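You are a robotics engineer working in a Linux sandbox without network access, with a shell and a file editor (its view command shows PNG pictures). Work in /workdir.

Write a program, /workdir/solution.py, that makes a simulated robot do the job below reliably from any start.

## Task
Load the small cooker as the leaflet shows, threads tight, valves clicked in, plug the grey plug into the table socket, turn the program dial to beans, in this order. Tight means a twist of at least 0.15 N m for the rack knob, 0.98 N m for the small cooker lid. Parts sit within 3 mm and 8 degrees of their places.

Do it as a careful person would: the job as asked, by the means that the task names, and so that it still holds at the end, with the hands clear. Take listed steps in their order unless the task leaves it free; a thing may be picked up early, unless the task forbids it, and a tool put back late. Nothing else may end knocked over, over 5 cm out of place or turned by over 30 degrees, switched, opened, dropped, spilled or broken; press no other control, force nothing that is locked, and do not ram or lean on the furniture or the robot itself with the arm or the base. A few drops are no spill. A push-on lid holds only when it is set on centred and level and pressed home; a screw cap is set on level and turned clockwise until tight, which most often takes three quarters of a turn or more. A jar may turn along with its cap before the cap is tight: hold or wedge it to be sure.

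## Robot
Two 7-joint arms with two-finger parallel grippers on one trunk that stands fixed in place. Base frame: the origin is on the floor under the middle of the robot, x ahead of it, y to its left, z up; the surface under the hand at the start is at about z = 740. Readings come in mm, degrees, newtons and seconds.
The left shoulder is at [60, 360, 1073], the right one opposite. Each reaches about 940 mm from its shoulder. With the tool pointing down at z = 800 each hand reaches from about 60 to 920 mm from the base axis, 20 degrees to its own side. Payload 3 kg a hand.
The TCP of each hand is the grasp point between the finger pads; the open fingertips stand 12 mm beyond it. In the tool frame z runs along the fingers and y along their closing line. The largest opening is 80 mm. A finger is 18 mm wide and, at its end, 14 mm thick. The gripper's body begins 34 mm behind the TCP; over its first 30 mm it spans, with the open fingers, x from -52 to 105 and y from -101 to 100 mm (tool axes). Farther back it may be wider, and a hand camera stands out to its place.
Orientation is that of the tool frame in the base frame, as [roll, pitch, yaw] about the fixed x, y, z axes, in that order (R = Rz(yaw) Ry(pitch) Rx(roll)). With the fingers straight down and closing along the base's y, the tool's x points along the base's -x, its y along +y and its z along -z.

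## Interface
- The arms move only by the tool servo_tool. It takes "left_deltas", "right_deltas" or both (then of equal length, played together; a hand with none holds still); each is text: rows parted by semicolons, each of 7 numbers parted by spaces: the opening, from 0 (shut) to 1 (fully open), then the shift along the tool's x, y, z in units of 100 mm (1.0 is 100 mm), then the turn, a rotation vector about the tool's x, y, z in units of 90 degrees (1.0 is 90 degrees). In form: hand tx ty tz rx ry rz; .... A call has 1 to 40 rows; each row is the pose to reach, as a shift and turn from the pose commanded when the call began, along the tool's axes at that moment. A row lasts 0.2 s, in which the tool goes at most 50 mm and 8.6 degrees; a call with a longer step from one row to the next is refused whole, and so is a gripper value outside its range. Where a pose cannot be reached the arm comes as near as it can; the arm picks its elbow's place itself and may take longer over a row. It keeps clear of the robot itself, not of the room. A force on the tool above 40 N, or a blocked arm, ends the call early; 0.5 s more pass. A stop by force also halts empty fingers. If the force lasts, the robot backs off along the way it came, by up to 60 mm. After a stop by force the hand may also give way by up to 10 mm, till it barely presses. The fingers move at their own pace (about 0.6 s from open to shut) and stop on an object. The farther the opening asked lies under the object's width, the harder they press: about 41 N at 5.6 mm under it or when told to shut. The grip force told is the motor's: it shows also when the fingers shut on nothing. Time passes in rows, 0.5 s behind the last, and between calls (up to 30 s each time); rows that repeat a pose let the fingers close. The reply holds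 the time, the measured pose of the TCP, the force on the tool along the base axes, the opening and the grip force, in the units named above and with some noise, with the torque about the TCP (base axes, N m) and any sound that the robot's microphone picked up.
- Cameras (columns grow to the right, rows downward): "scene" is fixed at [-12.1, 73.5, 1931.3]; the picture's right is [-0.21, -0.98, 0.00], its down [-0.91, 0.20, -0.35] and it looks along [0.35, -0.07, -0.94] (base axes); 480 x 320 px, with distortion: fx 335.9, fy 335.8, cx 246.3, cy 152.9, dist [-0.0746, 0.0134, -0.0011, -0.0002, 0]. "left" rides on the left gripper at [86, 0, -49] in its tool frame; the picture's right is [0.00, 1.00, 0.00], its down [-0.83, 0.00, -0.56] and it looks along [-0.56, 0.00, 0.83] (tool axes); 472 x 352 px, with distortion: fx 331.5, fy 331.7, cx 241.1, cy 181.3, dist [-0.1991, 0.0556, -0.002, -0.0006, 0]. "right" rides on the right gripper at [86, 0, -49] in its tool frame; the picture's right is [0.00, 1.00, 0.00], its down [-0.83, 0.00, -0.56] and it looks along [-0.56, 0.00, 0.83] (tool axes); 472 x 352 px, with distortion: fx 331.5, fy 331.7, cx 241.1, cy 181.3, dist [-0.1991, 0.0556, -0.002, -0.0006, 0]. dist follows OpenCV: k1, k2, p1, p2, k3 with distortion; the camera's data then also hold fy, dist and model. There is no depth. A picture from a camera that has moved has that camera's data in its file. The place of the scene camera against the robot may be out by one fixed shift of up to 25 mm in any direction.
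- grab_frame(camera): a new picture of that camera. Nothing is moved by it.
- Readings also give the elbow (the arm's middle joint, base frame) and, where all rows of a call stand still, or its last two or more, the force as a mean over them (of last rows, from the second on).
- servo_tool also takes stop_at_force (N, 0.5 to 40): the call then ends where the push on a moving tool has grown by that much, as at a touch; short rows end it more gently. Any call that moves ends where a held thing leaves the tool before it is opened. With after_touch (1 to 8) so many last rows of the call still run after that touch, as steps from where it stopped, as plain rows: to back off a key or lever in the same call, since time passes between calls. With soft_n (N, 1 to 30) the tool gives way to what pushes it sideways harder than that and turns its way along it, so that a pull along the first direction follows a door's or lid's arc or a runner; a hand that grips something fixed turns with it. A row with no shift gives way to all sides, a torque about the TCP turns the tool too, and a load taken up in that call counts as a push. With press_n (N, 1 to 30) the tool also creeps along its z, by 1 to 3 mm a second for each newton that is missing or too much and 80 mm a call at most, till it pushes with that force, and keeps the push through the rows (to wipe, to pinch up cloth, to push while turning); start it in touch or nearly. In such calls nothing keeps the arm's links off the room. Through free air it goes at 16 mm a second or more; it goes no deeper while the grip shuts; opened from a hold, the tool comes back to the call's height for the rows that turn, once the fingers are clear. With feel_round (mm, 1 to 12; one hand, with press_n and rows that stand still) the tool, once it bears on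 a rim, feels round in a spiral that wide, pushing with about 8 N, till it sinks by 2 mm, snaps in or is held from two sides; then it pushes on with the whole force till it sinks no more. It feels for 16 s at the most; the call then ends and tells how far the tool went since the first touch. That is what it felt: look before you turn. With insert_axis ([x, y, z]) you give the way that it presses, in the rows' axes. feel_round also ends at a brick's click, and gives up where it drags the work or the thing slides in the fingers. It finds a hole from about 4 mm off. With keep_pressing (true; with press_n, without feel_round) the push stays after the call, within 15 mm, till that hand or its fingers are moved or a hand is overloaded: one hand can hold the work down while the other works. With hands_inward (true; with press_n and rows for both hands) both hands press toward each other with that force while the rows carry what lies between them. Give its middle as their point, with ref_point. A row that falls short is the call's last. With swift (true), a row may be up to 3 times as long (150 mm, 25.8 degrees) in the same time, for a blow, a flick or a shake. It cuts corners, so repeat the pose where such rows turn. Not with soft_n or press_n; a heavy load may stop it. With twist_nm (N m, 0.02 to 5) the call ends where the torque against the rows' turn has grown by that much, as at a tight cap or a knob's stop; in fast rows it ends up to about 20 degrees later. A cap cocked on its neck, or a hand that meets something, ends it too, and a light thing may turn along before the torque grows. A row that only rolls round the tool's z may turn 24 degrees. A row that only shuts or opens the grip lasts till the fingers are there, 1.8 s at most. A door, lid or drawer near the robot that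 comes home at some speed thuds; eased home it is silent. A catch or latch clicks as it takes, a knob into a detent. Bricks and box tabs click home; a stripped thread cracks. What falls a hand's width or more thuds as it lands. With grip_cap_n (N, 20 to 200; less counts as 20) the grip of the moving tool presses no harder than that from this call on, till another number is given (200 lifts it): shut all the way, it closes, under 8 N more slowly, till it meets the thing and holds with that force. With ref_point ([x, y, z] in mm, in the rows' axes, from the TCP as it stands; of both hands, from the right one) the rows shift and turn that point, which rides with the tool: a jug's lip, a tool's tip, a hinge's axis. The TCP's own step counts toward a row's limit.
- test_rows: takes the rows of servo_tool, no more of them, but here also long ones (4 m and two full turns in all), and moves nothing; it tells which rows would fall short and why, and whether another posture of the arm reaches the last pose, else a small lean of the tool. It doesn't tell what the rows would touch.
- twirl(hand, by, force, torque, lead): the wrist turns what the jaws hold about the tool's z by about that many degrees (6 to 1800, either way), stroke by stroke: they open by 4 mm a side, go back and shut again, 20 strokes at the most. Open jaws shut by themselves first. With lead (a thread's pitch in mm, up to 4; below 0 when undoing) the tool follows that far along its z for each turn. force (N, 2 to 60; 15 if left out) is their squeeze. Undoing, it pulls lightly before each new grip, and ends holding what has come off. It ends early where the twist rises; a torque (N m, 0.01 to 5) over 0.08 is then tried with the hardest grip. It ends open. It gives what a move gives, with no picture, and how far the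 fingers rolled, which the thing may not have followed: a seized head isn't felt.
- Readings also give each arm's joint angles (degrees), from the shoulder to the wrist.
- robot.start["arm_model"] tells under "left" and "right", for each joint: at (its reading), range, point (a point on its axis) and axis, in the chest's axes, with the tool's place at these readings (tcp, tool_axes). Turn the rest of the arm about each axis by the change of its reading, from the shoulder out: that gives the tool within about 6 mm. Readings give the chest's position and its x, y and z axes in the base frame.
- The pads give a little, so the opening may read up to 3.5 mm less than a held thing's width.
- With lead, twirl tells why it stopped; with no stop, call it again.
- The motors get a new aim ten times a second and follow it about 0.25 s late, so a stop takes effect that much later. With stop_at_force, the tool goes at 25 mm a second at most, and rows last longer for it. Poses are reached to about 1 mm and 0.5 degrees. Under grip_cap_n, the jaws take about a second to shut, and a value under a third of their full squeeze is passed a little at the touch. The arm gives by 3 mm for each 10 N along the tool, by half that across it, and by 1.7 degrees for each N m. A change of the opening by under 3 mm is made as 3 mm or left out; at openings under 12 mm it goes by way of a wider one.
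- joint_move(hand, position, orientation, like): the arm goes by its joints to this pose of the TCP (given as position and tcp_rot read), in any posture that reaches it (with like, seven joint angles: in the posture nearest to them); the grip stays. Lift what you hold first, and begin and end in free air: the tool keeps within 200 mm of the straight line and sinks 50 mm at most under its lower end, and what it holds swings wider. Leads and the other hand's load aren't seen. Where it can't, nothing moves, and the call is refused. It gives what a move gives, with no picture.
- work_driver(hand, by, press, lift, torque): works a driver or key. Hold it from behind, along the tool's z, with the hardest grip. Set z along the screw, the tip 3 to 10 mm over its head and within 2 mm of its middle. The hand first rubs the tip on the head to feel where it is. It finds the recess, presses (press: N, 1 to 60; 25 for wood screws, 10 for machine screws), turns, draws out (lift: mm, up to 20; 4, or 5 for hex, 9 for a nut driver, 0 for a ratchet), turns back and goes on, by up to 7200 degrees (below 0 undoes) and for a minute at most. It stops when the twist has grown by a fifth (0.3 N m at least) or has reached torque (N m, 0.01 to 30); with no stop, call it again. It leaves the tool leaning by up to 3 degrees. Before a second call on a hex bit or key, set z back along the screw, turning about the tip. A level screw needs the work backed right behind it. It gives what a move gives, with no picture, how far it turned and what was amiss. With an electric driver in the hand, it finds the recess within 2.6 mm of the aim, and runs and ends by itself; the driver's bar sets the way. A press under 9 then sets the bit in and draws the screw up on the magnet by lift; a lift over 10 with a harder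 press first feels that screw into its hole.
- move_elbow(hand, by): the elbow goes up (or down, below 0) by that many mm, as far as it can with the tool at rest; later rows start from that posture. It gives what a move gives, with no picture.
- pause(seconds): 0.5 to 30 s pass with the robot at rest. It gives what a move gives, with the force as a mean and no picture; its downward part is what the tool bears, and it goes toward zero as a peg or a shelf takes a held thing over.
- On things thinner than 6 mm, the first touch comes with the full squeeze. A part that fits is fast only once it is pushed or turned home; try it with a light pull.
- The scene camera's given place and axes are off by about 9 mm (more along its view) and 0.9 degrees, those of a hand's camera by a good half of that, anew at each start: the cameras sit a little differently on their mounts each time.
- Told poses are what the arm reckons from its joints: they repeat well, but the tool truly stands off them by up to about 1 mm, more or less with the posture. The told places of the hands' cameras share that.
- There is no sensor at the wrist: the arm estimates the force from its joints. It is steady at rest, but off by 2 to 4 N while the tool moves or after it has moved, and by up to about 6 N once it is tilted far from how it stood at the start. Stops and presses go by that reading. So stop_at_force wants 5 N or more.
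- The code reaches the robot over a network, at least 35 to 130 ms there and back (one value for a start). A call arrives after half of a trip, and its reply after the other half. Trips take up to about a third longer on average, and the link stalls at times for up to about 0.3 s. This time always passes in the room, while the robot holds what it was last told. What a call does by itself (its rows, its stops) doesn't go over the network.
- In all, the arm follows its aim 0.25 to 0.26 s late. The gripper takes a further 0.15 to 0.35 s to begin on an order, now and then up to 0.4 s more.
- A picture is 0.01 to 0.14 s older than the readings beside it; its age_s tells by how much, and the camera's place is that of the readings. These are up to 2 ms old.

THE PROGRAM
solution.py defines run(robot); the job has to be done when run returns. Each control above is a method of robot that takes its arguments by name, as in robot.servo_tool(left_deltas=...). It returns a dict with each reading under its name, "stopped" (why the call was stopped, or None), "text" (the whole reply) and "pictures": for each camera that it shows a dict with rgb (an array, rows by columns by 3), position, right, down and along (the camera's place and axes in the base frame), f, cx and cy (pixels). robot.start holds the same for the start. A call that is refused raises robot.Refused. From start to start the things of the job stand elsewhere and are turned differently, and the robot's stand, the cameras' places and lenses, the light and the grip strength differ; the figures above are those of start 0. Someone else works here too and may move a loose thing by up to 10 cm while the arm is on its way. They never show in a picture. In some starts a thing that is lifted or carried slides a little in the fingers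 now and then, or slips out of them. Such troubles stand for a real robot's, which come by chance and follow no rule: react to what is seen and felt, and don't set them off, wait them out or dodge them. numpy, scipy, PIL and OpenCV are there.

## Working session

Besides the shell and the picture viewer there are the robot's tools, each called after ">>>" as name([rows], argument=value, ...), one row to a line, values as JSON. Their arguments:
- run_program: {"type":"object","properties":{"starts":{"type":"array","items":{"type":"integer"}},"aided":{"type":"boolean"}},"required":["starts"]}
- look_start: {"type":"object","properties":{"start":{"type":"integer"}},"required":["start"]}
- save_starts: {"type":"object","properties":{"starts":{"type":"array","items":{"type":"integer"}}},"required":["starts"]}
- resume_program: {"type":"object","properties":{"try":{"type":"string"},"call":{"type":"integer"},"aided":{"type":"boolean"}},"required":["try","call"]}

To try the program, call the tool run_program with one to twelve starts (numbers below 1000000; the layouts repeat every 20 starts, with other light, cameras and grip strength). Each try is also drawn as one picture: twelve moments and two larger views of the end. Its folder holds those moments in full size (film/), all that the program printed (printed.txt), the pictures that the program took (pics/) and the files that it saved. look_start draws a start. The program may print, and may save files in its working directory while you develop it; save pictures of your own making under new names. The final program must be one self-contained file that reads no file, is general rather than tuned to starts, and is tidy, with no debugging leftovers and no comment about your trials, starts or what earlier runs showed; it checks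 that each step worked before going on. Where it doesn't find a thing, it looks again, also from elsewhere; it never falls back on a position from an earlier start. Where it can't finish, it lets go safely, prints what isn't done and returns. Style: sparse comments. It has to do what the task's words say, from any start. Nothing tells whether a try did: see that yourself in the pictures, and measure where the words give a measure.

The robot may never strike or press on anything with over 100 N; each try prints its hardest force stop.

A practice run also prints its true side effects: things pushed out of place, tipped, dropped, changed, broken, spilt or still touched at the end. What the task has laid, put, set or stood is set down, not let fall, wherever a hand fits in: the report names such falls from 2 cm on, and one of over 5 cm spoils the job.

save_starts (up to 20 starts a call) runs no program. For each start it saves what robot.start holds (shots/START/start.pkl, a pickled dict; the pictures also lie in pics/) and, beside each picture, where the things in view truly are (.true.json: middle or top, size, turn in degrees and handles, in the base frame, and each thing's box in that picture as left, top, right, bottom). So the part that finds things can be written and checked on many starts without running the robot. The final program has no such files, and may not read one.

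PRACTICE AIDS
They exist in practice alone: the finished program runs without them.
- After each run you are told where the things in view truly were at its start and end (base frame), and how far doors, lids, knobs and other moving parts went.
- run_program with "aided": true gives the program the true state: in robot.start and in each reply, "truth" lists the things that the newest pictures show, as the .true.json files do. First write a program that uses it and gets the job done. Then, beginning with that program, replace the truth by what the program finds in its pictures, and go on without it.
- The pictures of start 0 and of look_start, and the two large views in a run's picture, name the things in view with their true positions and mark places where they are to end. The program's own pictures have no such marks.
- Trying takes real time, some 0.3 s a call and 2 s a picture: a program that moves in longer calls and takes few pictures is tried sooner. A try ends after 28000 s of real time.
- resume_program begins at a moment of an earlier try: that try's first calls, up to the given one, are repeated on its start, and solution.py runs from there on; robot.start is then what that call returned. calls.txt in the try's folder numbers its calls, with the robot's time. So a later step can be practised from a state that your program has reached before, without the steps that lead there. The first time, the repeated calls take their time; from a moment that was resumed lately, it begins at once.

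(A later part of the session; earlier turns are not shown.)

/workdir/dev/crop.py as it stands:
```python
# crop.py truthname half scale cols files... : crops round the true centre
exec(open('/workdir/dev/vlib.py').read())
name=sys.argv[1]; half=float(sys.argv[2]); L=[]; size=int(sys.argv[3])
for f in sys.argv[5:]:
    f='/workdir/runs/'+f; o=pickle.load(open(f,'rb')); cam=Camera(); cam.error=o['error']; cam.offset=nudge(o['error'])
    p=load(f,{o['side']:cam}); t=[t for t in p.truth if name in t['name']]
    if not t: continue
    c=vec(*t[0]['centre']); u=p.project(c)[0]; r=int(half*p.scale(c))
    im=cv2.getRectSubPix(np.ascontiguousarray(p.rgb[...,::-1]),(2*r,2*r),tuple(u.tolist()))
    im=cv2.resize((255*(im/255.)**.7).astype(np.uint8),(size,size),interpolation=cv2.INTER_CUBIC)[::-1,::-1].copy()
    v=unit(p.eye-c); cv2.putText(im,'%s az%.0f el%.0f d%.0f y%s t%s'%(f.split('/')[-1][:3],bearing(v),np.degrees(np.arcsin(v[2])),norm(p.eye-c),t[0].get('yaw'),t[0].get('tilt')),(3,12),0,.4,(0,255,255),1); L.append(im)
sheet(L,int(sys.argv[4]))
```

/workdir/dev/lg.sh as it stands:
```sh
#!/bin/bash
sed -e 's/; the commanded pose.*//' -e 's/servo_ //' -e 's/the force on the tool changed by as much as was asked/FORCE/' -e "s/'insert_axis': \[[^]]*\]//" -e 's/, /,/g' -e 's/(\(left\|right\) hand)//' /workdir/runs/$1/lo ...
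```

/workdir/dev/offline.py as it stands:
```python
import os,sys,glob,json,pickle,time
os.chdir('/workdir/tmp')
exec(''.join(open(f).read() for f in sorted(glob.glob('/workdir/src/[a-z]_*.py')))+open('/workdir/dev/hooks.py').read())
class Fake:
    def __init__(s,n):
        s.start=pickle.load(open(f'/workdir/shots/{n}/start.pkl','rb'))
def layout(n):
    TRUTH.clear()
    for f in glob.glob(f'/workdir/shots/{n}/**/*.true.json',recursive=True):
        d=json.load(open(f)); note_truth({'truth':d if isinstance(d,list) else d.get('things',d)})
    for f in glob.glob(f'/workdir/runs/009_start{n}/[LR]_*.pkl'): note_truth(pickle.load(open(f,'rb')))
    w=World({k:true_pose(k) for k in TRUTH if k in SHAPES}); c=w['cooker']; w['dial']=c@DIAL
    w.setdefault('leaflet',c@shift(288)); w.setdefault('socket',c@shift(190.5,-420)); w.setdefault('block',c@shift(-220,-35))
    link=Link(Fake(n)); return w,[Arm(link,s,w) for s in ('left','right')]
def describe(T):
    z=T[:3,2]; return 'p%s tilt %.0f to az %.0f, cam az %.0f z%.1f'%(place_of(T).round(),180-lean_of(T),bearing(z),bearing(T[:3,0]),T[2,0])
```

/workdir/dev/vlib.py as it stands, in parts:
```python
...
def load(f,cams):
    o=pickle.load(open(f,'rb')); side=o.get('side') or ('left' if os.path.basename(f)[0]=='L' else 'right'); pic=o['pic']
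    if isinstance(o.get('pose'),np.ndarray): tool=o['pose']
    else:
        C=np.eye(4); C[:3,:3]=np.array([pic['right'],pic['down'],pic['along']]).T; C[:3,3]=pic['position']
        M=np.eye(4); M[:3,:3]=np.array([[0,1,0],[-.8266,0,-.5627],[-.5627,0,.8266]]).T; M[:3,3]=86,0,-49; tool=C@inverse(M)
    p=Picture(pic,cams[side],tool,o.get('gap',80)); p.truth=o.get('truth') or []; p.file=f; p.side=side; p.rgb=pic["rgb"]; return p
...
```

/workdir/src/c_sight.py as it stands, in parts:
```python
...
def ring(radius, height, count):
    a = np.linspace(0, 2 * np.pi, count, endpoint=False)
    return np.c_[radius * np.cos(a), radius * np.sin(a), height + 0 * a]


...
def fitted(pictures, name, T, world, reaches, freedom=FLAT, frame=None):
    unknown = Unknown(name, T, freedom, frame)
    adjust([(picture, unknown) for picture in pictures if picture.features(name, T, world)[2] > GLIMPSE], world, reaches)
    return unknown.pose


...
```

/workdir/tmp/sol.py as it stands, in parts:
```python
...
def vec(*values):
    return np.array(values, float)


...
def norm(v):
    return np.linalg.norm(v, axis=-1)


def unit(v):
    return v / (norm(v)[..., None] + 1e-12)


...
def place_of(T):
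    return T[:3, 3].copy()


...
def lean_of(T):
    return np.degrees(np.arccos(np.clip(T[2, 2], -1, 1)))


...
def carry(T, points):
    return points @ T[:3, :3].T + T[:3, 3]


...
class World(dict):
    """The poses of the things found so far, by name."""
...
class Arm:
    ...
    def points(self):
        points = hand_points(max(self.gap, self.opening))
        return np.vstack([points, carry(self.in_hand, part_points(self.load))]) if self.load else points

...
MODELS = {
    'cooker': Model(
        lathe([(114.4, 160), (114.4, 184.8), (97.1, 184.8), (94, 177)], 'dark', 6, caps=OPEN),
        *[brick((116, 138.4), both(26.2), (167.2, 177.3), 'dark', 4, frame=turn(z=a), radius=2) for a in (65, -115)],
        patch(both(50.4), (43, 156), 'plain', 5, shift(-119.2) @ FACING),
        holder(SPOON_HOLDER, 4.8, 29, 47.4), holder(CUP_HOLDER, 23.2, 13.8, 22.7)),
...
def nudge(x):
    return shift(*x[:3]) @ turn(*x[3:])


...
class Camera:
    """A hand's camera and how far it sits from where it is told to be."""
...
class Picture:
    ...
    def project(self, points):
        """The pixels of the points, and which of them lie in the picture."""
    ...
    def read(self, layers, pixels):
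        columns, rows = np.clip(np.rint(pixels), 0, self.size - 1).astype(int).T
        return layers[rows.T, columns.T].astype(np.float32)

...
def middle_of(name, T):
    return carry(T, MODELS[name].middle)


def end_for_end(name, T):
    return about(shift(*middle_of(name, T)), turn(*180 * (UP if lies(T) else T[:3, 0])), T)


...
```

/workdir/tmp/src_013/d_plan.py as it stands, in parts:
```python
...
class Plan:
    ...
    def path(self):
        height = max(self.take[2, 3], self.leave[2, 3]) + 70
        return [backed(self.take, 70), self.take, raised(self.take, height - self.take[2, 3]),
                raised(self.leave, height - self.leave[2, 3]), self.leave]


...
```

View /workdir/tmp/m.png

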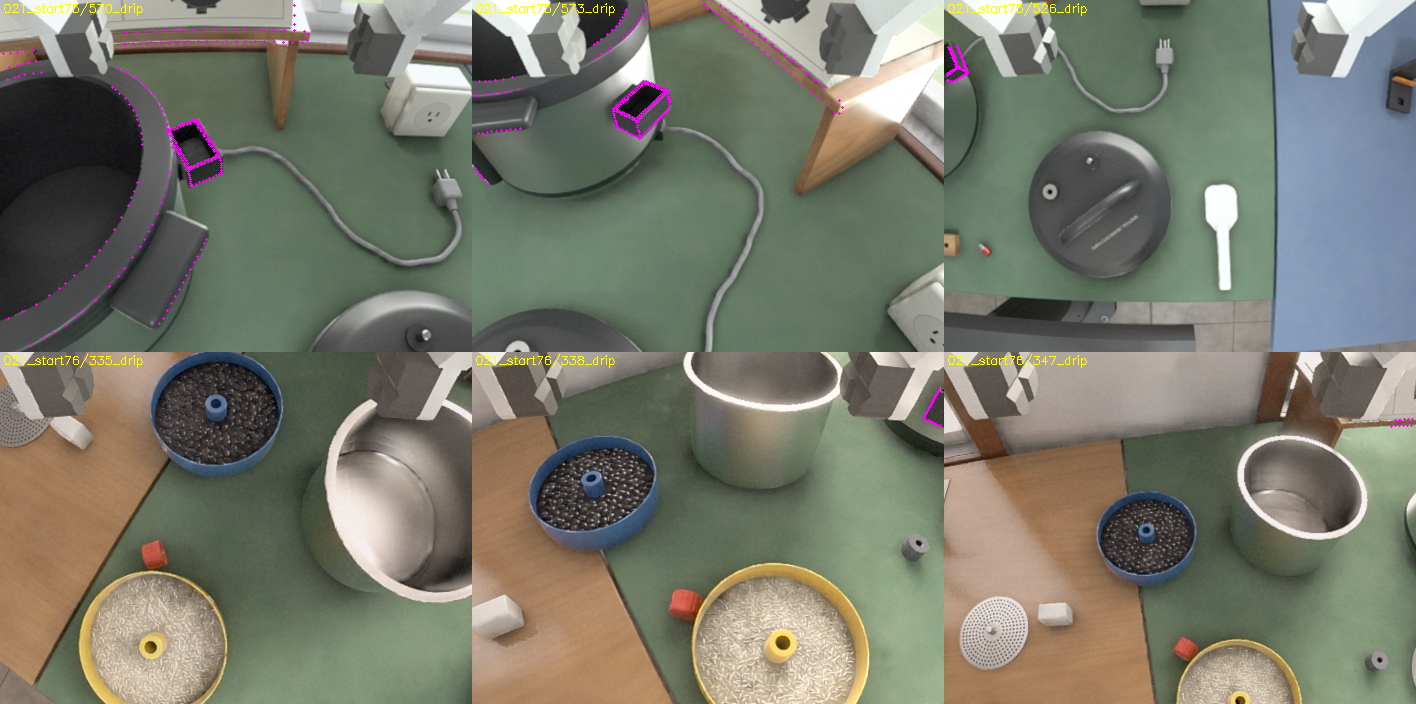

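```bash
cd /workdir; export OMP_NUM_THREADS=1 OPENBLAS_NUM_THREADS=1; for s in 73 74; do dev/lg.sh 021_start$s 200 | awk '/STEP drip/{p=1} /STEP float/{p=0} p' | grep -E "^(STEP|PLAN|STUDY|DROP|LANDED|SETTLED|FAILURE|SEARCH|TAKE)|UNEVEN|LOCATE|look" | cut -c1-130; done
```

```text
STEP drip cup real 1053 cpu 163
PLAN drip cup left 7.7 [ 321.5 -120.2  774. ] [790. 390. 774.] 0
   look 833_drip l
DROP drip cup 240 0.26840369649387963
SEARCH drip cup [790.  389.6 966.7]
   look 845_drip l
   look 848_drip l
   LOCATE drip cup 0.78 at [789.8 385.1 751.7] err [-0.2 22.1 11.7] yaw -90.3/0 tilt 90.0/90
   look 851_drip l
   look 854_drip l
   look 857_drip l
   LOCATE drip cup 0.82 at [789.  384.8 751.7] err [-1.  21.8 11.7] yaw -89.8/0 tilt 90.0/90
   look 860_drip l
   UNEVEN 0.31
STUDY drip cup True mid [789.3 362.  751.7] lean 90 axis 91 true [790.0,363.0,752.0] 0.0 90
LANDED drip cup [790.0,363.0,752.0] 0.0 90
STEP drip cup real 1097 cpu 169
STEP drip cup real 1097 cpu 169
SEARCH drip cup [790.  389.6 966.7]
   look 863_drip l
   look 866_drip l
   LOCATE drip cup 0.73 at [789.7 384.9 751.7] err [-0.3 21.9 11.7] yaw -89.7/0 tilt 90.0/90
   look 869_drip l
   look 872_drip l
   look 875_drip l
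   LOCATE drip cup 0.75 at [789.  385.1 751.7] err [-1.  22.1 11.7] yaw -89.6/0 tilt 90.0/90
   look 878_drip l
   UNEVEN 0.31
STUDY drip cup True mid [789.3 362.3 751.7] lean 90 axis 91 true [790.0,363.0,752.0] 0.0 90
PLAN drip cup left 5.2 [789.2 363.8 761. ] [303.4  53.4 763. ] 33
   look 881_drip l
   look 892_drip l
SEARCH drip cup [310.2  60.8 760.3]
   look 895_drip l
   look 898_drip l
   LOCATE drip cup 0.63 at [292.3  77.9 759.8] err [-16.7  16.9  19.8] yaw -45.4/0 tilt 90.0/180
   look 901_drip l
   look 904_drip l
   look 907_drip l
   LOCATE drip cup 0.53 at [292.   76.9 759.8] err [-17.   15.9  19.8] yaw -42.6/0 tilt 90.0/180
   look 910_drip l
   UNEVEN 0.65
STUDY drip cup True mid [308.7  61.5 759.8] lean 90 axis 139 true [309.0,61.0,761.0] -45.0 180
PLAN drip cup right 17.9 [307.6  62.5 761. ] [309.2  60.8 763. ] 56
   look 919_drip r
   look 930_drip r
SEARCH drip cup [309.7  60.1 761.4]
   look 936_drip l
   look 939_drip l
   LOCATE drip cup 0.79 at [292.9  75.6 759.8] err [-16.1  15.6  19.8] yaw -45.3/0 tilt 90.0/90
   look 942_drip l
   look 945_drip l
   look 948_drip l
   LOCATE drip cup 0.80 at [292.9  76.  759.8] err [-16.1  16.   19.8] yaw -45.6/0 tilt 90.0/90
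   look 951_drip l
   UNEVEN 0.41
STUDY drip cup True mid [308.6  60.1 759.8] lean 90 axis 135 true [309.0,60.0,760.0] 135.0 90
PLAN drip cup right 17.9 [307.5  61.2 761. ] [309.2  60.8 763. ] 56
   look 961_drip r
   look 972_drip r
SEARCH drip cup [310.3  59.8 763.4]
   look 978_drip l
   look 981_drip l
   LOCATE drip cup 0.69 at [295.5  75.1 759.8] err [-15.5  15.1  19.8] yaw -44.5/0 tilt 90.0/180
   look 984_drip l
   look 987_drip l
   look 990_drip l
   LOCATE drip cup 0.53 at [310.1  60.6 740. ] err [-0.9  0.6  0. ] yaw 132.1/-48 tilt 0.0/180
   look 993_drip l
   UNEVEN 0.00
STUDY drip cup True mid [310.6  60.4 761.5] lean 180 axis -138 true [311.0,60.0,761.0] -48.0 180
PLAN drip cup left 7.2 [303.7  54.1 763.9] [790. 392. 761.] 57
   look 996_drip l
   look 1007_drip l
SEARCH drip cup [790.4 388.8 753.3]
   look 1010_drip l
   look 1013_drip l
   LOCATE drip cup 0.75 at [790.5 410.1 751.7] err [-0.5 21.1 11.7] yaw -91.0/0 tilt 90.0/90
   look 1016_drip l
   look 1019_drip l
   look 1022_drip l
   LOCATE drip cup 0.77 at [789.9 410.5 751.7] err [-1.1 21.5 11.7] yaw -90.6/0 tilt 90.0/90
   look 1025_drip l
   UNEVEN 0.36
STUDY drip cup True mid [789.7 388.  751.7] lean 90 axis 89 true [791.0,389.0,752.0] -1.0 90
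PLAN drip cup left 6.8 [789.7 389.5 761. ] [303.4  53.4 763. ] 33
   look 1028_drip l
   look 1039_drip l
SEARCH drip cup [310.7  59.9 761.5]
   look 1042_drip l
   look 1046_drip l
   LOCATE drip cup 0.64 at [310.5  60.3 740. ] err [-0.5  0.3  0. ] yaw 136.9/-45 tilt 0.0/180
   look 1049_drip l
   look 1052_drip l
   look 1055_drip l
   LOCATE drip cup 0.57 at [293.4  75.4 759.8] err [-17.6  15.4  19.8] yaw -42.8/0 tilt 90.0/180
   look 1058_drip l
   UNEVEN 0.67
STUDY drip cup True mid [310.3  60.1 759.8] lean 90 axis 140 true [311.0,60.0,761.0] -45.0 180
PLAN drip cup right 17.8 [309.1  61.1 761. ] [309.2  60.8 763. ] 56
   look 1068_drip r
   look 1079_drip r
SEARCH drip cup [310.1  59.9 761.4]
   look 1084_drip l
   look 1087_drip l
   LOCATE drip cup 0.78 at [293.5  75.4 759.8] err [-15.5  15.4  19.8] yaw -44.8/0 tilt 90.0/90
   look 1090_drip l
   look 1093_drip l
   look 1096_drip l
   LOCATE drip cup 0.81 at [293.2  75.7 759.8] err [-15.8  15.7  19.8] yaw -45.2/0 tilt 90.0/90
   look 1099_drip l
   UNEVEN 0.41
STUDY drip cup True mid [308.9  59.4 759.8] lean 90 axis 135 true [309.0,60.0,760.0] 135.0 90
PLAN drip cup right 17.8 [307.8  60.5 761. ] [309.2  60.8 763. ] 56
   look 1109_drip r
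   look 1120_drip r
SEARCH drip cup [310.1  60.9 761.8]
   look 1126_drip l
   look 1129_drip l
   LOCATE drip cup 0.67 at [293.7  74.7 759.8] err [-16.3  14.7  19.8] yaw -41.2/0 tilt 90.0/180
   look 1133_drip l
   look 1136_drip l
   look 1139_drip l
   LOCATE drip cup 0.51 at [292.7  76.3 759.8] err [-17.3  16.3  19.8] yaw -45.8/0 tilt 90.0/180
   look 1142_drip l
   UNEVEN 0.66
STUDY drip cup True mid [308.2  59.3 759.8] lean 90 axis 136 true [310.0,60.0,761.0] -45.0 180
PLAN drip cup right 17.8 [307.1  60.4 761. ] [309.2  60.8 763. ] 56
   look 1150_drip r
   look 1161_drip r
SEARCH drip cup [309.8  59.7 761.1]
   look 1167_drip l
   look 1170_drip l
   LOCATE drip cup 0.77 at [294.4  74.5 759.8] err [-15.6  15.5  19.8] yaw -45.3/0 tilt 90.0/90
   look 1173_drip l
   look 1176_drip l
   look 1179_drip l
   LOCATE drip cup 0.81 at [294.1  75.  759.8] err [-15.9  16.   19.8] yaw -45.9/0 tilt 90.0/90
   look 1182_drip l
   UNEVEN 0.43
STUDY drip cup True mid [309.6  58.8 759.8] lean 90 axis 134 true [310.0,59.0,760.0] 134.0 90
PLAN drip cup right 17.8 [308.6  59.9 761. ] [309.2  60.8 763. ] 56
   look 1191_drip r
   look 1202_drip r
SEARCH drip cup [310.1  60.1 762.5]
   look 1207_drip l
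   look 1210_drip l
   LOCATE drip cup 0.68 at [294.   74.3 759.8] err [-16.   15.3  19.8] yaw -42.1/0 tilt 90.0/180
   look 1213_drip l
   look 1216_drip l
   look 1219_drip l
   LOCATE drip cup 0.56 at [308.9  60.1 740. ] err [-1.1  1.1  0. ] yaw 134.4/-45 tilt 0.0/180
   look 1222_drip l
   UNEVEN 0.00
STUDY drip cup True mid [310.   59.9 761.5] lean 180 axis 45 true [310.0,59.0,761.0] -45.0 180
PLAN drip cup left 6.8 [303.3  53.4 763.9] [790. 392. 761.] 57
   look 1225_drip l
   look 1236_drip l
FAILURE the drip cup could not be picked up
STEP drip cup real 719 cpu 122
PLAN drip cup left 35.5 [ 370.5 -254.6  774. ] [700. 390. 774.] 0
   look 534_drip l
DROP drip cup 240 4.492174499680596
SEARCH drip cup [700.6 390.7 967.5]
   look 546_drip l
   look 549_drip l
   LOCATE drip cup 0.80 at [739.  497.7 751.7] err [13.  17.7 11.7] yaw -132.0/0 tilt 90.0/90
   look 552_drip l
   look 555_drip l
   look 558_drip l
   LOCATE drip cup 0.82 at [739.2 497.7 751.7] err [13.2 17.7 11.7] yaw -131.8/0 tilt 90.0/90
   look 568_drip l
   UNEVEN 0.26
STUDY drip cup True mid [724.3 481.4 751.7] lean 90 axis 48 true [726.0,480.0,752.0] 138.0 90
LANDED drip cup [726.0,480.0,752.0] 138.0 90
STEP drip cup real 777 cpu 133
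PLAN drip cup left 4.1 [722.6 479.6 761. ] [700.  399.3 763.9] 33
   look 575_drip l
   look 586_drip l
STEP drip cup real 806 cpu 134
SEARCH drip cup [699.7 389.6 760.4]
   look 589_drip l
   look 592_drip l
   LOCATE drip cup 0.71 at [700.  392.8 740. ] err [0.  2.8 0. ] yaw -0.8/180 tilt 0.0/0
   look 596_drip l
   look 599_drip l
   look 602_drip l
   LOCATE drip cup 0.76 at [699.1 391.9 740. ] err [-0.9  1.9  0. ] yaw 0.0/180 tilt 0.0/0
   look 605_drip l
   UNEVEN 0.91
STUDY drip cup True mid [698.6 392.4 761.5] lean 0 axis 0 true [700.0,390.0,761.0] 180.0 0
PLAN drip cup left 1.8 [698.6 392.4 774. ] [700. 390. 774.] 0
   look 608_drip l
   look 619_drip l
SETTLED drip cup [699.0,389.0,761.0] 0
```

```bash
cd /workdir/runs; export OMP_NUM_THREADS=1 OPENBLAS_NUM_THREADS=1; python ../dev/crop.py "drip cup" 42 230 6 $(for n in 851 854 857 860 901 904 907 910 942 945 948 951 984 987 990 993 1025 1058; do echo 021_start73/${n}_drip.pkl; done) $(for n in 555 568 596 599 602 605; do echo 021_start74/${n}_drip.pkl; done)
```

```text
(no output)
```

View /workdir/tmp/m.png

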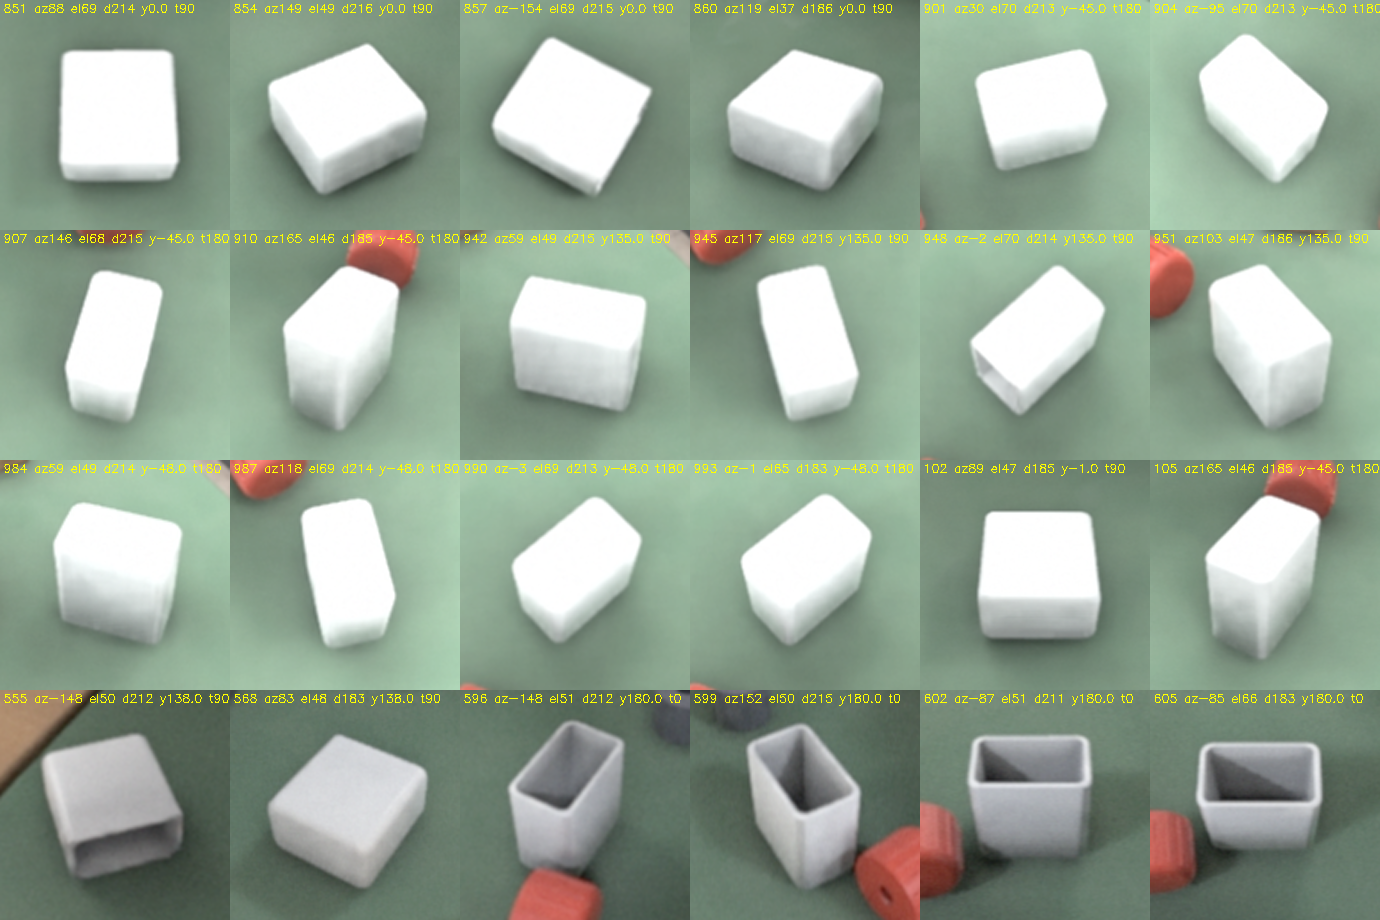

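```bash
cd /workdir; export OMP_NUM_THREADS=1 OPENBLAS_NUM_THREADS=1; cat > dev/t32.py <<'E'
exec(open('/workdir/dev/vlib.py').read())
def measures(picture,name,T,inset):
    half = MODELS[name].points[:, :2].max(0) - inset
    disc_ = np.vstack([ring(radius, 0, 16) for radius in np.linspace(0, 1, 9)])
    light = np.log(picture.read(picture.image, picture.project(carry(T, disc_*vec(*half, 0)))[0]).sum(1))*2
    A=np.c_[disc_[:,:2],np.ones(len(disc_))]; res=light-A@np.linalg.lstsq(A,light,rcond=None)[0]
    g=np.linalg.lstsq(A,light,rcond=None)[0][:2]/half; up=(T[:3,:2]@g)[2]
    return np.ptp(np.percentile(light,(5,95))), np.ptp(np.percentile(res,(2,98))), up*100
for run in (73,74,75,76):
  for f in sorted(glob.glob('/workdir/runs/021_start%d/*.pkl'%run),key=os.path.getmtime):
    if 'surv' in f: continue
    o=pickle.load(open(f,'rb')); name={'knob':'knob','steam':'steam valve','drip':'drip cup'}.get(f.split('_')[-1][:-4])
    if not name or name not in o['world']: continue
    cam=Camera(); cam.error=o['error']; cam.offset=nudge(o['error']); p=load(f,{o['side']:cam}); w=World(o['world']); T=w[name]
    d=norm(p.eye-middle_of(name,T))
    if not 175<d<192: continue
    T=fitted([p],name,T,w,(3,2))
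    F=max([T,end_for_end(name,T)],key=lambda T:T[:3,2]@(place_of(T)-p.eye))
    t=[t for t in p.truth if name in t['name']]
    print(run,f.split('/')[-1],'lean %.0f'%lean_of(F),'face %.2f'%(unit(p.eye-place_of(F))@-F[:3,2]),t and (t[0]['yaw'],t[0]['tilt']),np.array(measures(p,name,F,4)),np.array(measures(p,name,F,2.5)))
E
python dev/t32.py
```

```text
73 085_knob.pkl lean 90 face 0.78 (77.0, 85) [ 1.95  2.2  -0.13] [1.99 2.25 0.36]
73 129_knob.pkl lean 180 face 0.96 [] [1.52 1.82 0.  ] [1.51 1.85 0.  ]
73 173_knob.pkl lean 90 face 0.66 (91.0, 87) [1.55 1.71 0.57] [1.55 1.75 0.71]
73 205_knob.pkl lean 90 face 0.55 (90.0, 87) [1.31 1.47 0.49] [1.29 1.54 0.67]
73 238_knob.pkl lean 90 face 0.56 (87.0, 87) [1.69 2.   0.36] [1.61 1.99 0.72]
73 270_knob.pkl lean 90 face 0.56 (87.0, 87) [1.36 1.65 0.42] [1.4  1.6  0.72]
73 303_knob.pkl lean 90 face 0.56 (90.0, 87) [1.83 2.17 0.27] [1.8  2.31 0.55]
73 335_knob.pkl lean 90 face 0.55 (90.0, 87) [0.84 1.06 0.69] [0.86 1.12 0.62]
73 367_knob.pkl lean 90 face 0.55 (91.0, 87) [1.92 2.11 0.02] [1.61 2.07 0.32]
73 399_knob.pkl lean 90 face 0.54 (91.0, 87) [1.21 1.35 0.48] [1.17 1.34 0.64]
73 431_knob.pkl lean 90 face 0.57 (89.0, 87) [1.39 1.64 0.39] [1.52 1.64 0.67]
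73 860_drip.pkl lean 90 face 0.64 (0.0, 90) [0.31 0.1  2.58] [0.38 0.1  2.69]
73 878_drip.pkl lean 90 face 0.64 (0.0, 90) [0.31 0.11 2.59] [0.39 0.13 2.7 ]
73 910_drip.pkl lean 90 face 0.54 (-45.0, 180) [0.71 0.14 3.04] [0.75 0.23 2.98]
73 951_drip.pkl lean 90 face 0.50 (135.0, 90) [0.43 0.14 1.87] [0.47 0.17 1.9 ]
73 993_drip.pkl lean 180 face 0.88 (-48.0, 180) [0. 0. 0.] [0. 0. 0.]
73 1025_drip.pkl lean 90 face 0.61 (-1.0, 90) [0.35 0.11 2.86] [0.43 0.11 2.93]
73 1058_drip.pkl lean 90 face 0.54 (-45.0, 180) [0.75 0.15 3.22] [0.81 0.24 3.18]
73 1099_drip.pkl lean 90 face 0.50 (135.0, 90) [0.43 0.13 1.85] [0.45 0.19 1.9 ]
73 1142_drip.pkl lean 90 face 0.49 (-45.0, 180) [0.71 0.16 3.09] [0.77 0.33 2.96]
73 1182_drip.pkl lean 90 face 0.50 (134.0, 90) [0.45 0.16 1.97] [0.5  0.18 1.97]
73 1222_drip.pkl lean 180 face 0.88 (-45.0, 180) [0. 0. 0.] [0. 0. 0.]
74 088_knob.pkl lean 180 face 0.96 (0.0, 180) [2.54 3.09 0.  ] [ 2.49  2.89 -0.  ]
74 107_knob.pkl lean 180 face 0.96 (0.0, 180) [ 2.53  2.93 -0.  ] [2.45 2.65 0.  ]
74 142_knob.pkl lean 90 face 0.63 (-3.0, 88) [0.24 0.13 1.17] [0.27 0.19 1.2 ]
74 174_knob.pkl lean 90 face 0.63 (-3.0, 88) [0.27 0.14 1.32] [0.31 0.25 1.33]
74 207_knob.pkl lean 180 face 0.89 [] [1.85 3.   0.  ] [1.76 2.93 0.  ]
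74 239_knob.pkl lean 90 face 0.63 (0.0, 90) [0.28 0.14 1.69] [0.39 0.3  1.74]
74 272_knob.pkl lean 180 face 0.90 (-174.0, 180) [1.74 2.82 0.  ] [1.81 2.71 0.  ]
74 308_knob.pkl lean 90 face 0.63 (180.0, 90) [0.29 0.14 1.55] [0.38 0.35 1.67]
74 340_knob.pkl lean 180 face 0.89 (97.0, 180) [1.88 2.67 0.  ] [1.85 2.75 0.  ]
74 373_knob.pkl lean 90 face 0.63 (180.0, 90) [0.33 0.16 1.72] [0.36 0.25 1.72]
74 405_knob.pkl lean 180 face 0.89 (3.0, 180) [1.65 2.42 0.  ] [1.56 2.66 0.  ]
74 462_steam.pkl lean 180 face 0.96 (-16.0, 0) [0.03 0.04 0.  ] [0.04 0.09 0.  ]
74 509_steam.pkl lean 180 face 0.96 (-16.0, 0) [0.09 0.03 0.  ] [0.1  0.07 0.  ]
74 527_steam.pkl lean 180 face 0.95 (84.0, 180) [0.46 0.46 0.01] [0.48 0.48 0.01]
74 568_drip.pkl lean 90 face 0.46 (138.0, 90) [0.28 0.1  2.1 ] [0.31 0.11 2.18]
74 605_drip.pkl lean 180 face 0.88 (180.0, 0) [1.11 0.6  0.  ] [1.37 0.67 0.  ]
```

```bash
cd /workdir; for d in runs/01[4-9]_* runs/020_*; do r=$(basename $d); [ -f $d/log.txt ] || continue; echo -n "$r: "; dev/lg.sh $r 400 | awk '/STEP lid/{p=1} /STEP steam/{p=0} p' | grep -E "stop_at_force': 14|feel_round" | sed -e "s/.*\(feel_round\|stop_at_force\)[^p]*p\[[^,]*,[^,]*,\([^]]*\)\].*/\1 \2/" | tr '\n' ' '; echo; done; dev/lg.sh 020_start69 330 | awk '/STEP lid/{p=1} /STEP steam/{p=0} p' | head -40
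```

```text
014_start2: stop_at_force 1010.5 
014_start5: stop_at_force 1010.5 
015_start40: stop_at_force 1010.7 
015_start41: stop_at_force 1010.2 
015_start43: stop_at_force 1011.1 
015_start44: stop_at_force 1010.8 
015_start46: stop_at_force 1010.9 
015_start47: stop_at_force 1011.1 stop_at_force 1010.8 
015_start48: stop_at_force 1011.3 
015_start49: stop_at_force 1009.7 
015_start50: stop_at_force 1010.5 
015_start51: stop_at_force 1011.2 
016_start46: stop_at_force 1011.6 
016_start47: stop_at_force 1010.4 
016_start52: stop_at_force 1010.3 
016_start53: stop_at_force 1010.8 
016_start54: 
016_start55: stop_at_force 1010.2 
016_start56: stop_at_force 1011.0 
016_start57: stop_at_force 1010.2 
016_start58: stop_at_force 1010.7 
016_start59: stop_at_force 1010.7 
017_start54: stop_at_force 1010.7 
017_start57: stop_at_force 1010.2 
017_start59: stop_at_force 1010.5 
017_start60: stop_at_force 1010.5 
017_start61: stop_at_force 1011.0 
017_start62: stop_at_force 1011.4 
017_start63: stop_at_force 1010.9 
017_start64: stop_at_force 1010.0 
017_start65: stop_at_force 1010.8 
017_start66: 
020_start57: stop_at_force 1011.2 
020_start59: stop_at_force 1010.7 
020_start60: stop_at_force 1011.2 
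020_start66: stop_at_force 1010.8 
020_start67: stop_at_force 1010.5 
020_start68: stop_at_force 1010.6 
020_start69: stop_at_force 1017.1 feel_round 1017.2 stop_at_force 1017.2 feel_round 1017.2 stop_at_force 1017.2 feel_round 1017.1 
020_start70: stop_at_force 1010.7 
020_start71: stop_at_force 1010.4 
020_start72: stop_at_force 1010.7 
STEP lid real 966 cpu 75
PLAN lid left 16.3 [ 336.1 -394.6  824.5] [510.5 323.1 824.5] 20
#255 t612 l  p[446.8,-72.8,1190.3] r[-179.8,-33.8,-0.3] F[-0.8,-0.5,0.1] M[0.2,-0.06,0.01] gap 55.0 q[-25,-30,70,119,5,48,-135] 
#256 t616 joint_ l  p[379.9,-360.6,1189.8] r[-179.9,19.9,125.0] F[0.0,0.0,1.9] M[0.04,0.15,-0.01] gap 55.0 q[68,36,-3,56,-2,69,12] 
#258 t620 l  p[313.1,-360.9,937.2] r[-179.9,19.9,125.0] F[0.5,0.2,2.8] M[0.13,0.03,0.04] gap 55.0 q[54,40,21,89,-30,37,35] 
   look 259_lid l
   REFIT lid True rate 0.73 share 0.86 moved [ 0.  -0.1  0. ] at [ 345.8 -388.   740. ] err [0.8 1.  0. ] yaw -55.1/-54 tilt 0.0/0
#260 t621 l  p[330.4,-385.7,854.2] r[179.7,20.3,124.4] F[-1.1,-1.3,1.2] M[0.17,-0.17,0.1] gap 55.0 q[57,53,17,78,-32,34,35] 
#261 t624 l {'stop_at_force': 9} p[335.8,-395.3,824.5] r[-179.8,20.1,125.0] F[-0.6,-0.5,2.1] M[0.21,-0.01,0.05] gap 55.0 q[58,58,17,73,-32,33,34] 
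#262 t626 l {'grip_cap_n': 200} p[335.7,-395.2,824.6] r[-179.8,20.1,125.3] F[-0.7,0.2,2.2] M[0.03,0.02,0.22] gap 17.8 q[58,58,16,73,-32,34,35] 
#263 t628 l  p[336.0,-395.3,884.2] r[-179.7,19.9,125.1] F[-1.1,-0.3,-6.9] M[-0.1,-0.05,0.24] gap 17.6 q[57,52,19,75,-30,38,33] 
#265 t634 l  p[510.0,323.2,861.9] r[179.9,20.1,125.9] F[-0.8,-1.8,-5.1] M[0.28,0.03,0.07] gap 17.6 q[23,7,-16,149,59,19,-102] 
#266 t636 l  p[510.4,322.9,859.8] r[179.9,20.1,125.9] F[-0.8,-0.9,-5.0] M[0.17,0.16,-0.01] gap 17.6 q[23,7,-16,149,60,19,-103] 
#267 t638 l {'stop_at_force': 7} p[510.5,323.1,825.1] r[179.9,19.7,126.3] F[-0.8,-1.0,-2.8] M[0.02,0.1,0.11] gap 17.6 q[21,14,-13,146,70,18,-112] stopped in row 11 : FORCE
#268 t640 l  p[510.7,322.7,826.0] r[179.9,19.7,126.4] F[-0.9,-0.6,-4.5] M[0.06,0.14,0.07] gap 17.6 q[21,14,-13,146,70,18,-111] 
#269 t641 l  p[510.3,322.8,826.4] r[179.9,19.7,126.4] F[-1.2,-1.8,1.8] M[0.28,-0.06,0.01] gap 31.6 q[21,13,-13,146,70,18,-111] 
#270 t643 l  p[486.5,356.0,939.7] r[-180.0,19.6,126.4] F[-0.9,-0.4,1.9] M[0.02,0.06,-0.01] gap 31.6 q[16,-12,-18,156,29,26,-81] 
   look 271_lid l
   REFIT lid True rate 0.69 share 0.85 moved [1.7 0.3 0. ] at [521.5 330.5 739.9] err [ 0.5  0.5 -0.1] yaw -55.1/-53 tilt 0.1/0
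PLAN lid left 5.6 [511.9 323.6 824.4] [ 481.4  -80.  1010.5] 0
#273 t645 l  p[511.8,322.8,944.6] r[179.9,0.0,124.9] F[-1.4,0.5,1.7] M[0.03,-0.02,0.23] gap 54.8 q[9,-5,-5,145,-1,40,-50] 
   look 274_lid l
   REFIT lid True rate 0.73 share 0.87 moved [ 0.1 -0.2  0. ] at [521.6 330.3 739.9] err [ 0.6  0.3 -0.1] yaw -54.5/-53 tilt 0.1/0
#275 t647 l  p[512.2,323.7,856.0] r[-179.9,-0.1,125.3] F[-2.2,1.0,0.9] M[-0.08,-0.27,0.14] gap 54.8 q[9,8,-4,146,1,26,-51] 
#276 t650 l {'stop_at_force': 9} p[512.1,323.7,824.8] r[-179.9,-0.1,125.3] F[-0.7,-0.1,2.6] M[0.2,0.02,0.09] gap 54.8 q[9,13,-4,146,2,21,-52] 
#277 t652 l {'grip_cap_n': 200} p[511.9,323.6,824.7] r[-179.9,-0.1,125.7] F[-0.5,0.7,2.1] M[0.13,-0.1,0.23] gap 17.6 q[9,13,-4,146,2,21,-51] 
#278 t654 l  p[511.8,323.5,884.3] r[-179.9,-0.1,125.3] F[-0.7,0.0,-7.1] M[0.06,0.04,0.0] gap 17.6 q[9,4,-4,146,0,30,-50] 
#280 t658 l  p[481.9,-80.4,1058.1] r[179.8,0.2,126.2] F[-0.2,-0.5,-5.7] M[0.16,-0.1,0.17] gap 17.6 q[28,12,20,106,-5,63,-4] 
#281 t659 l  p[482.0,-78.6,1032.1] r[179.9,-0.3,126.2] F[1.5,1.8,-7.6] M[0.19,-0.15,0.04] gap 17.6 q[28,13,20,108,-5,60,-4] 
#282 t660 l  p[481.9,-79.6,1032.6] r[179.8,0.1,126.4] F[1.0,4.0,-7.9] M[0.11,-0.39,0.16] gap 17.6 q[28,13,20,108,-5,59,-4] 
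#283 t662 l {'stop_at_force': 14} p[479.9,-80.5,1017.1] r[-179.9,0.2,126.2] F[-0.9,0.8,-4.2] M[0.08,0.01,0.14] gap 17.6 q[28,14,20,110,-5,57,-4] stopped in row 6 : FORCE
#284 t679 l {'press_n': 10,'feel_round': 5} p[479.0,-79.9,1017.2] r[179.7,3.1,124.3] F[2.9,1.3,-0.2] M[-0.2,-0.08,0.06] gap 17.6 q[27,12,20,112,-5,53,-6] the left tool went since the first touch: [-0.8,0.7,-0.1]
#285 t681 l {'stop_at_force': 14} p[478.9,-79.8,1017.2] r[179.6,3.2,124.2] F[2.7,-0.1,-3.8] M[0.0,0.19,-0.06] gap 17.6 q[27,12,20,113,-5,53,-6] stopped in row 7 : FORCE
#286 t698 l {'press_n': 10,'feel_round': 5} p[479.0,-79.8,1017.2] r[-179.3,1.0,120.6] F[-5.5,10.7,2.3] M[-0.01,-0.04,0.06] gap 17.6 q[27,14,21,110,-5,56,-10] the left tool went since the first touch: [0.0,0.0,0.0]
#287 t700 l {'stop_at_force': 14} p[479.0,-79.6,1017.2] r[-179.2,0.9,120.6] F[-3.7,4.3,-2.4] M[-0.07,-0.13,0.04] gap 17.6 q[27,14,21,110,-4,56,-10] stopped in row 7 : FORCE
#288 t716 l {'press_n': 10,'feel_round': 5} p[479.3,-80.0,1017.1] r[-178.5,-0.3,122.0] F[-6.9,9.3,1.9] M[-0.05,0.12,0.09] gap 17.6 q[27,14,21,109,-4,58,-9] the left tool went since the first touch: [0.3,-0.4,0.0]
#289 t718 l  p[479.4,-80.1,1017.3] r[-178.2,-1.0,122.0] F[-1.4,3.2,-28.9] M[0.04,0.15,0.14] gap 17.6 q[27,15,21,108,-4,59,-9] 
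FAILURE the lid does not go in
#290 t719 l  p[479.4,-80.1,1017.3] r[-178.2,-1.0,122.0] F[-1.5,3.2,-28.7] M[0.05,0.16,0.13] gap 17.6 q[27,15,21,108,-4,59,-9] 
#292 t720 l  p[480.5,-82.5,1076.9] r[-178.5,0.0,121.9] F[-0.8,0.4,-1.1] M[0.07,0.07,0.04] gap 0.0 q[26,12,21,104,-3,66,-10] stopped in row 2 : the held thing left the tool
```

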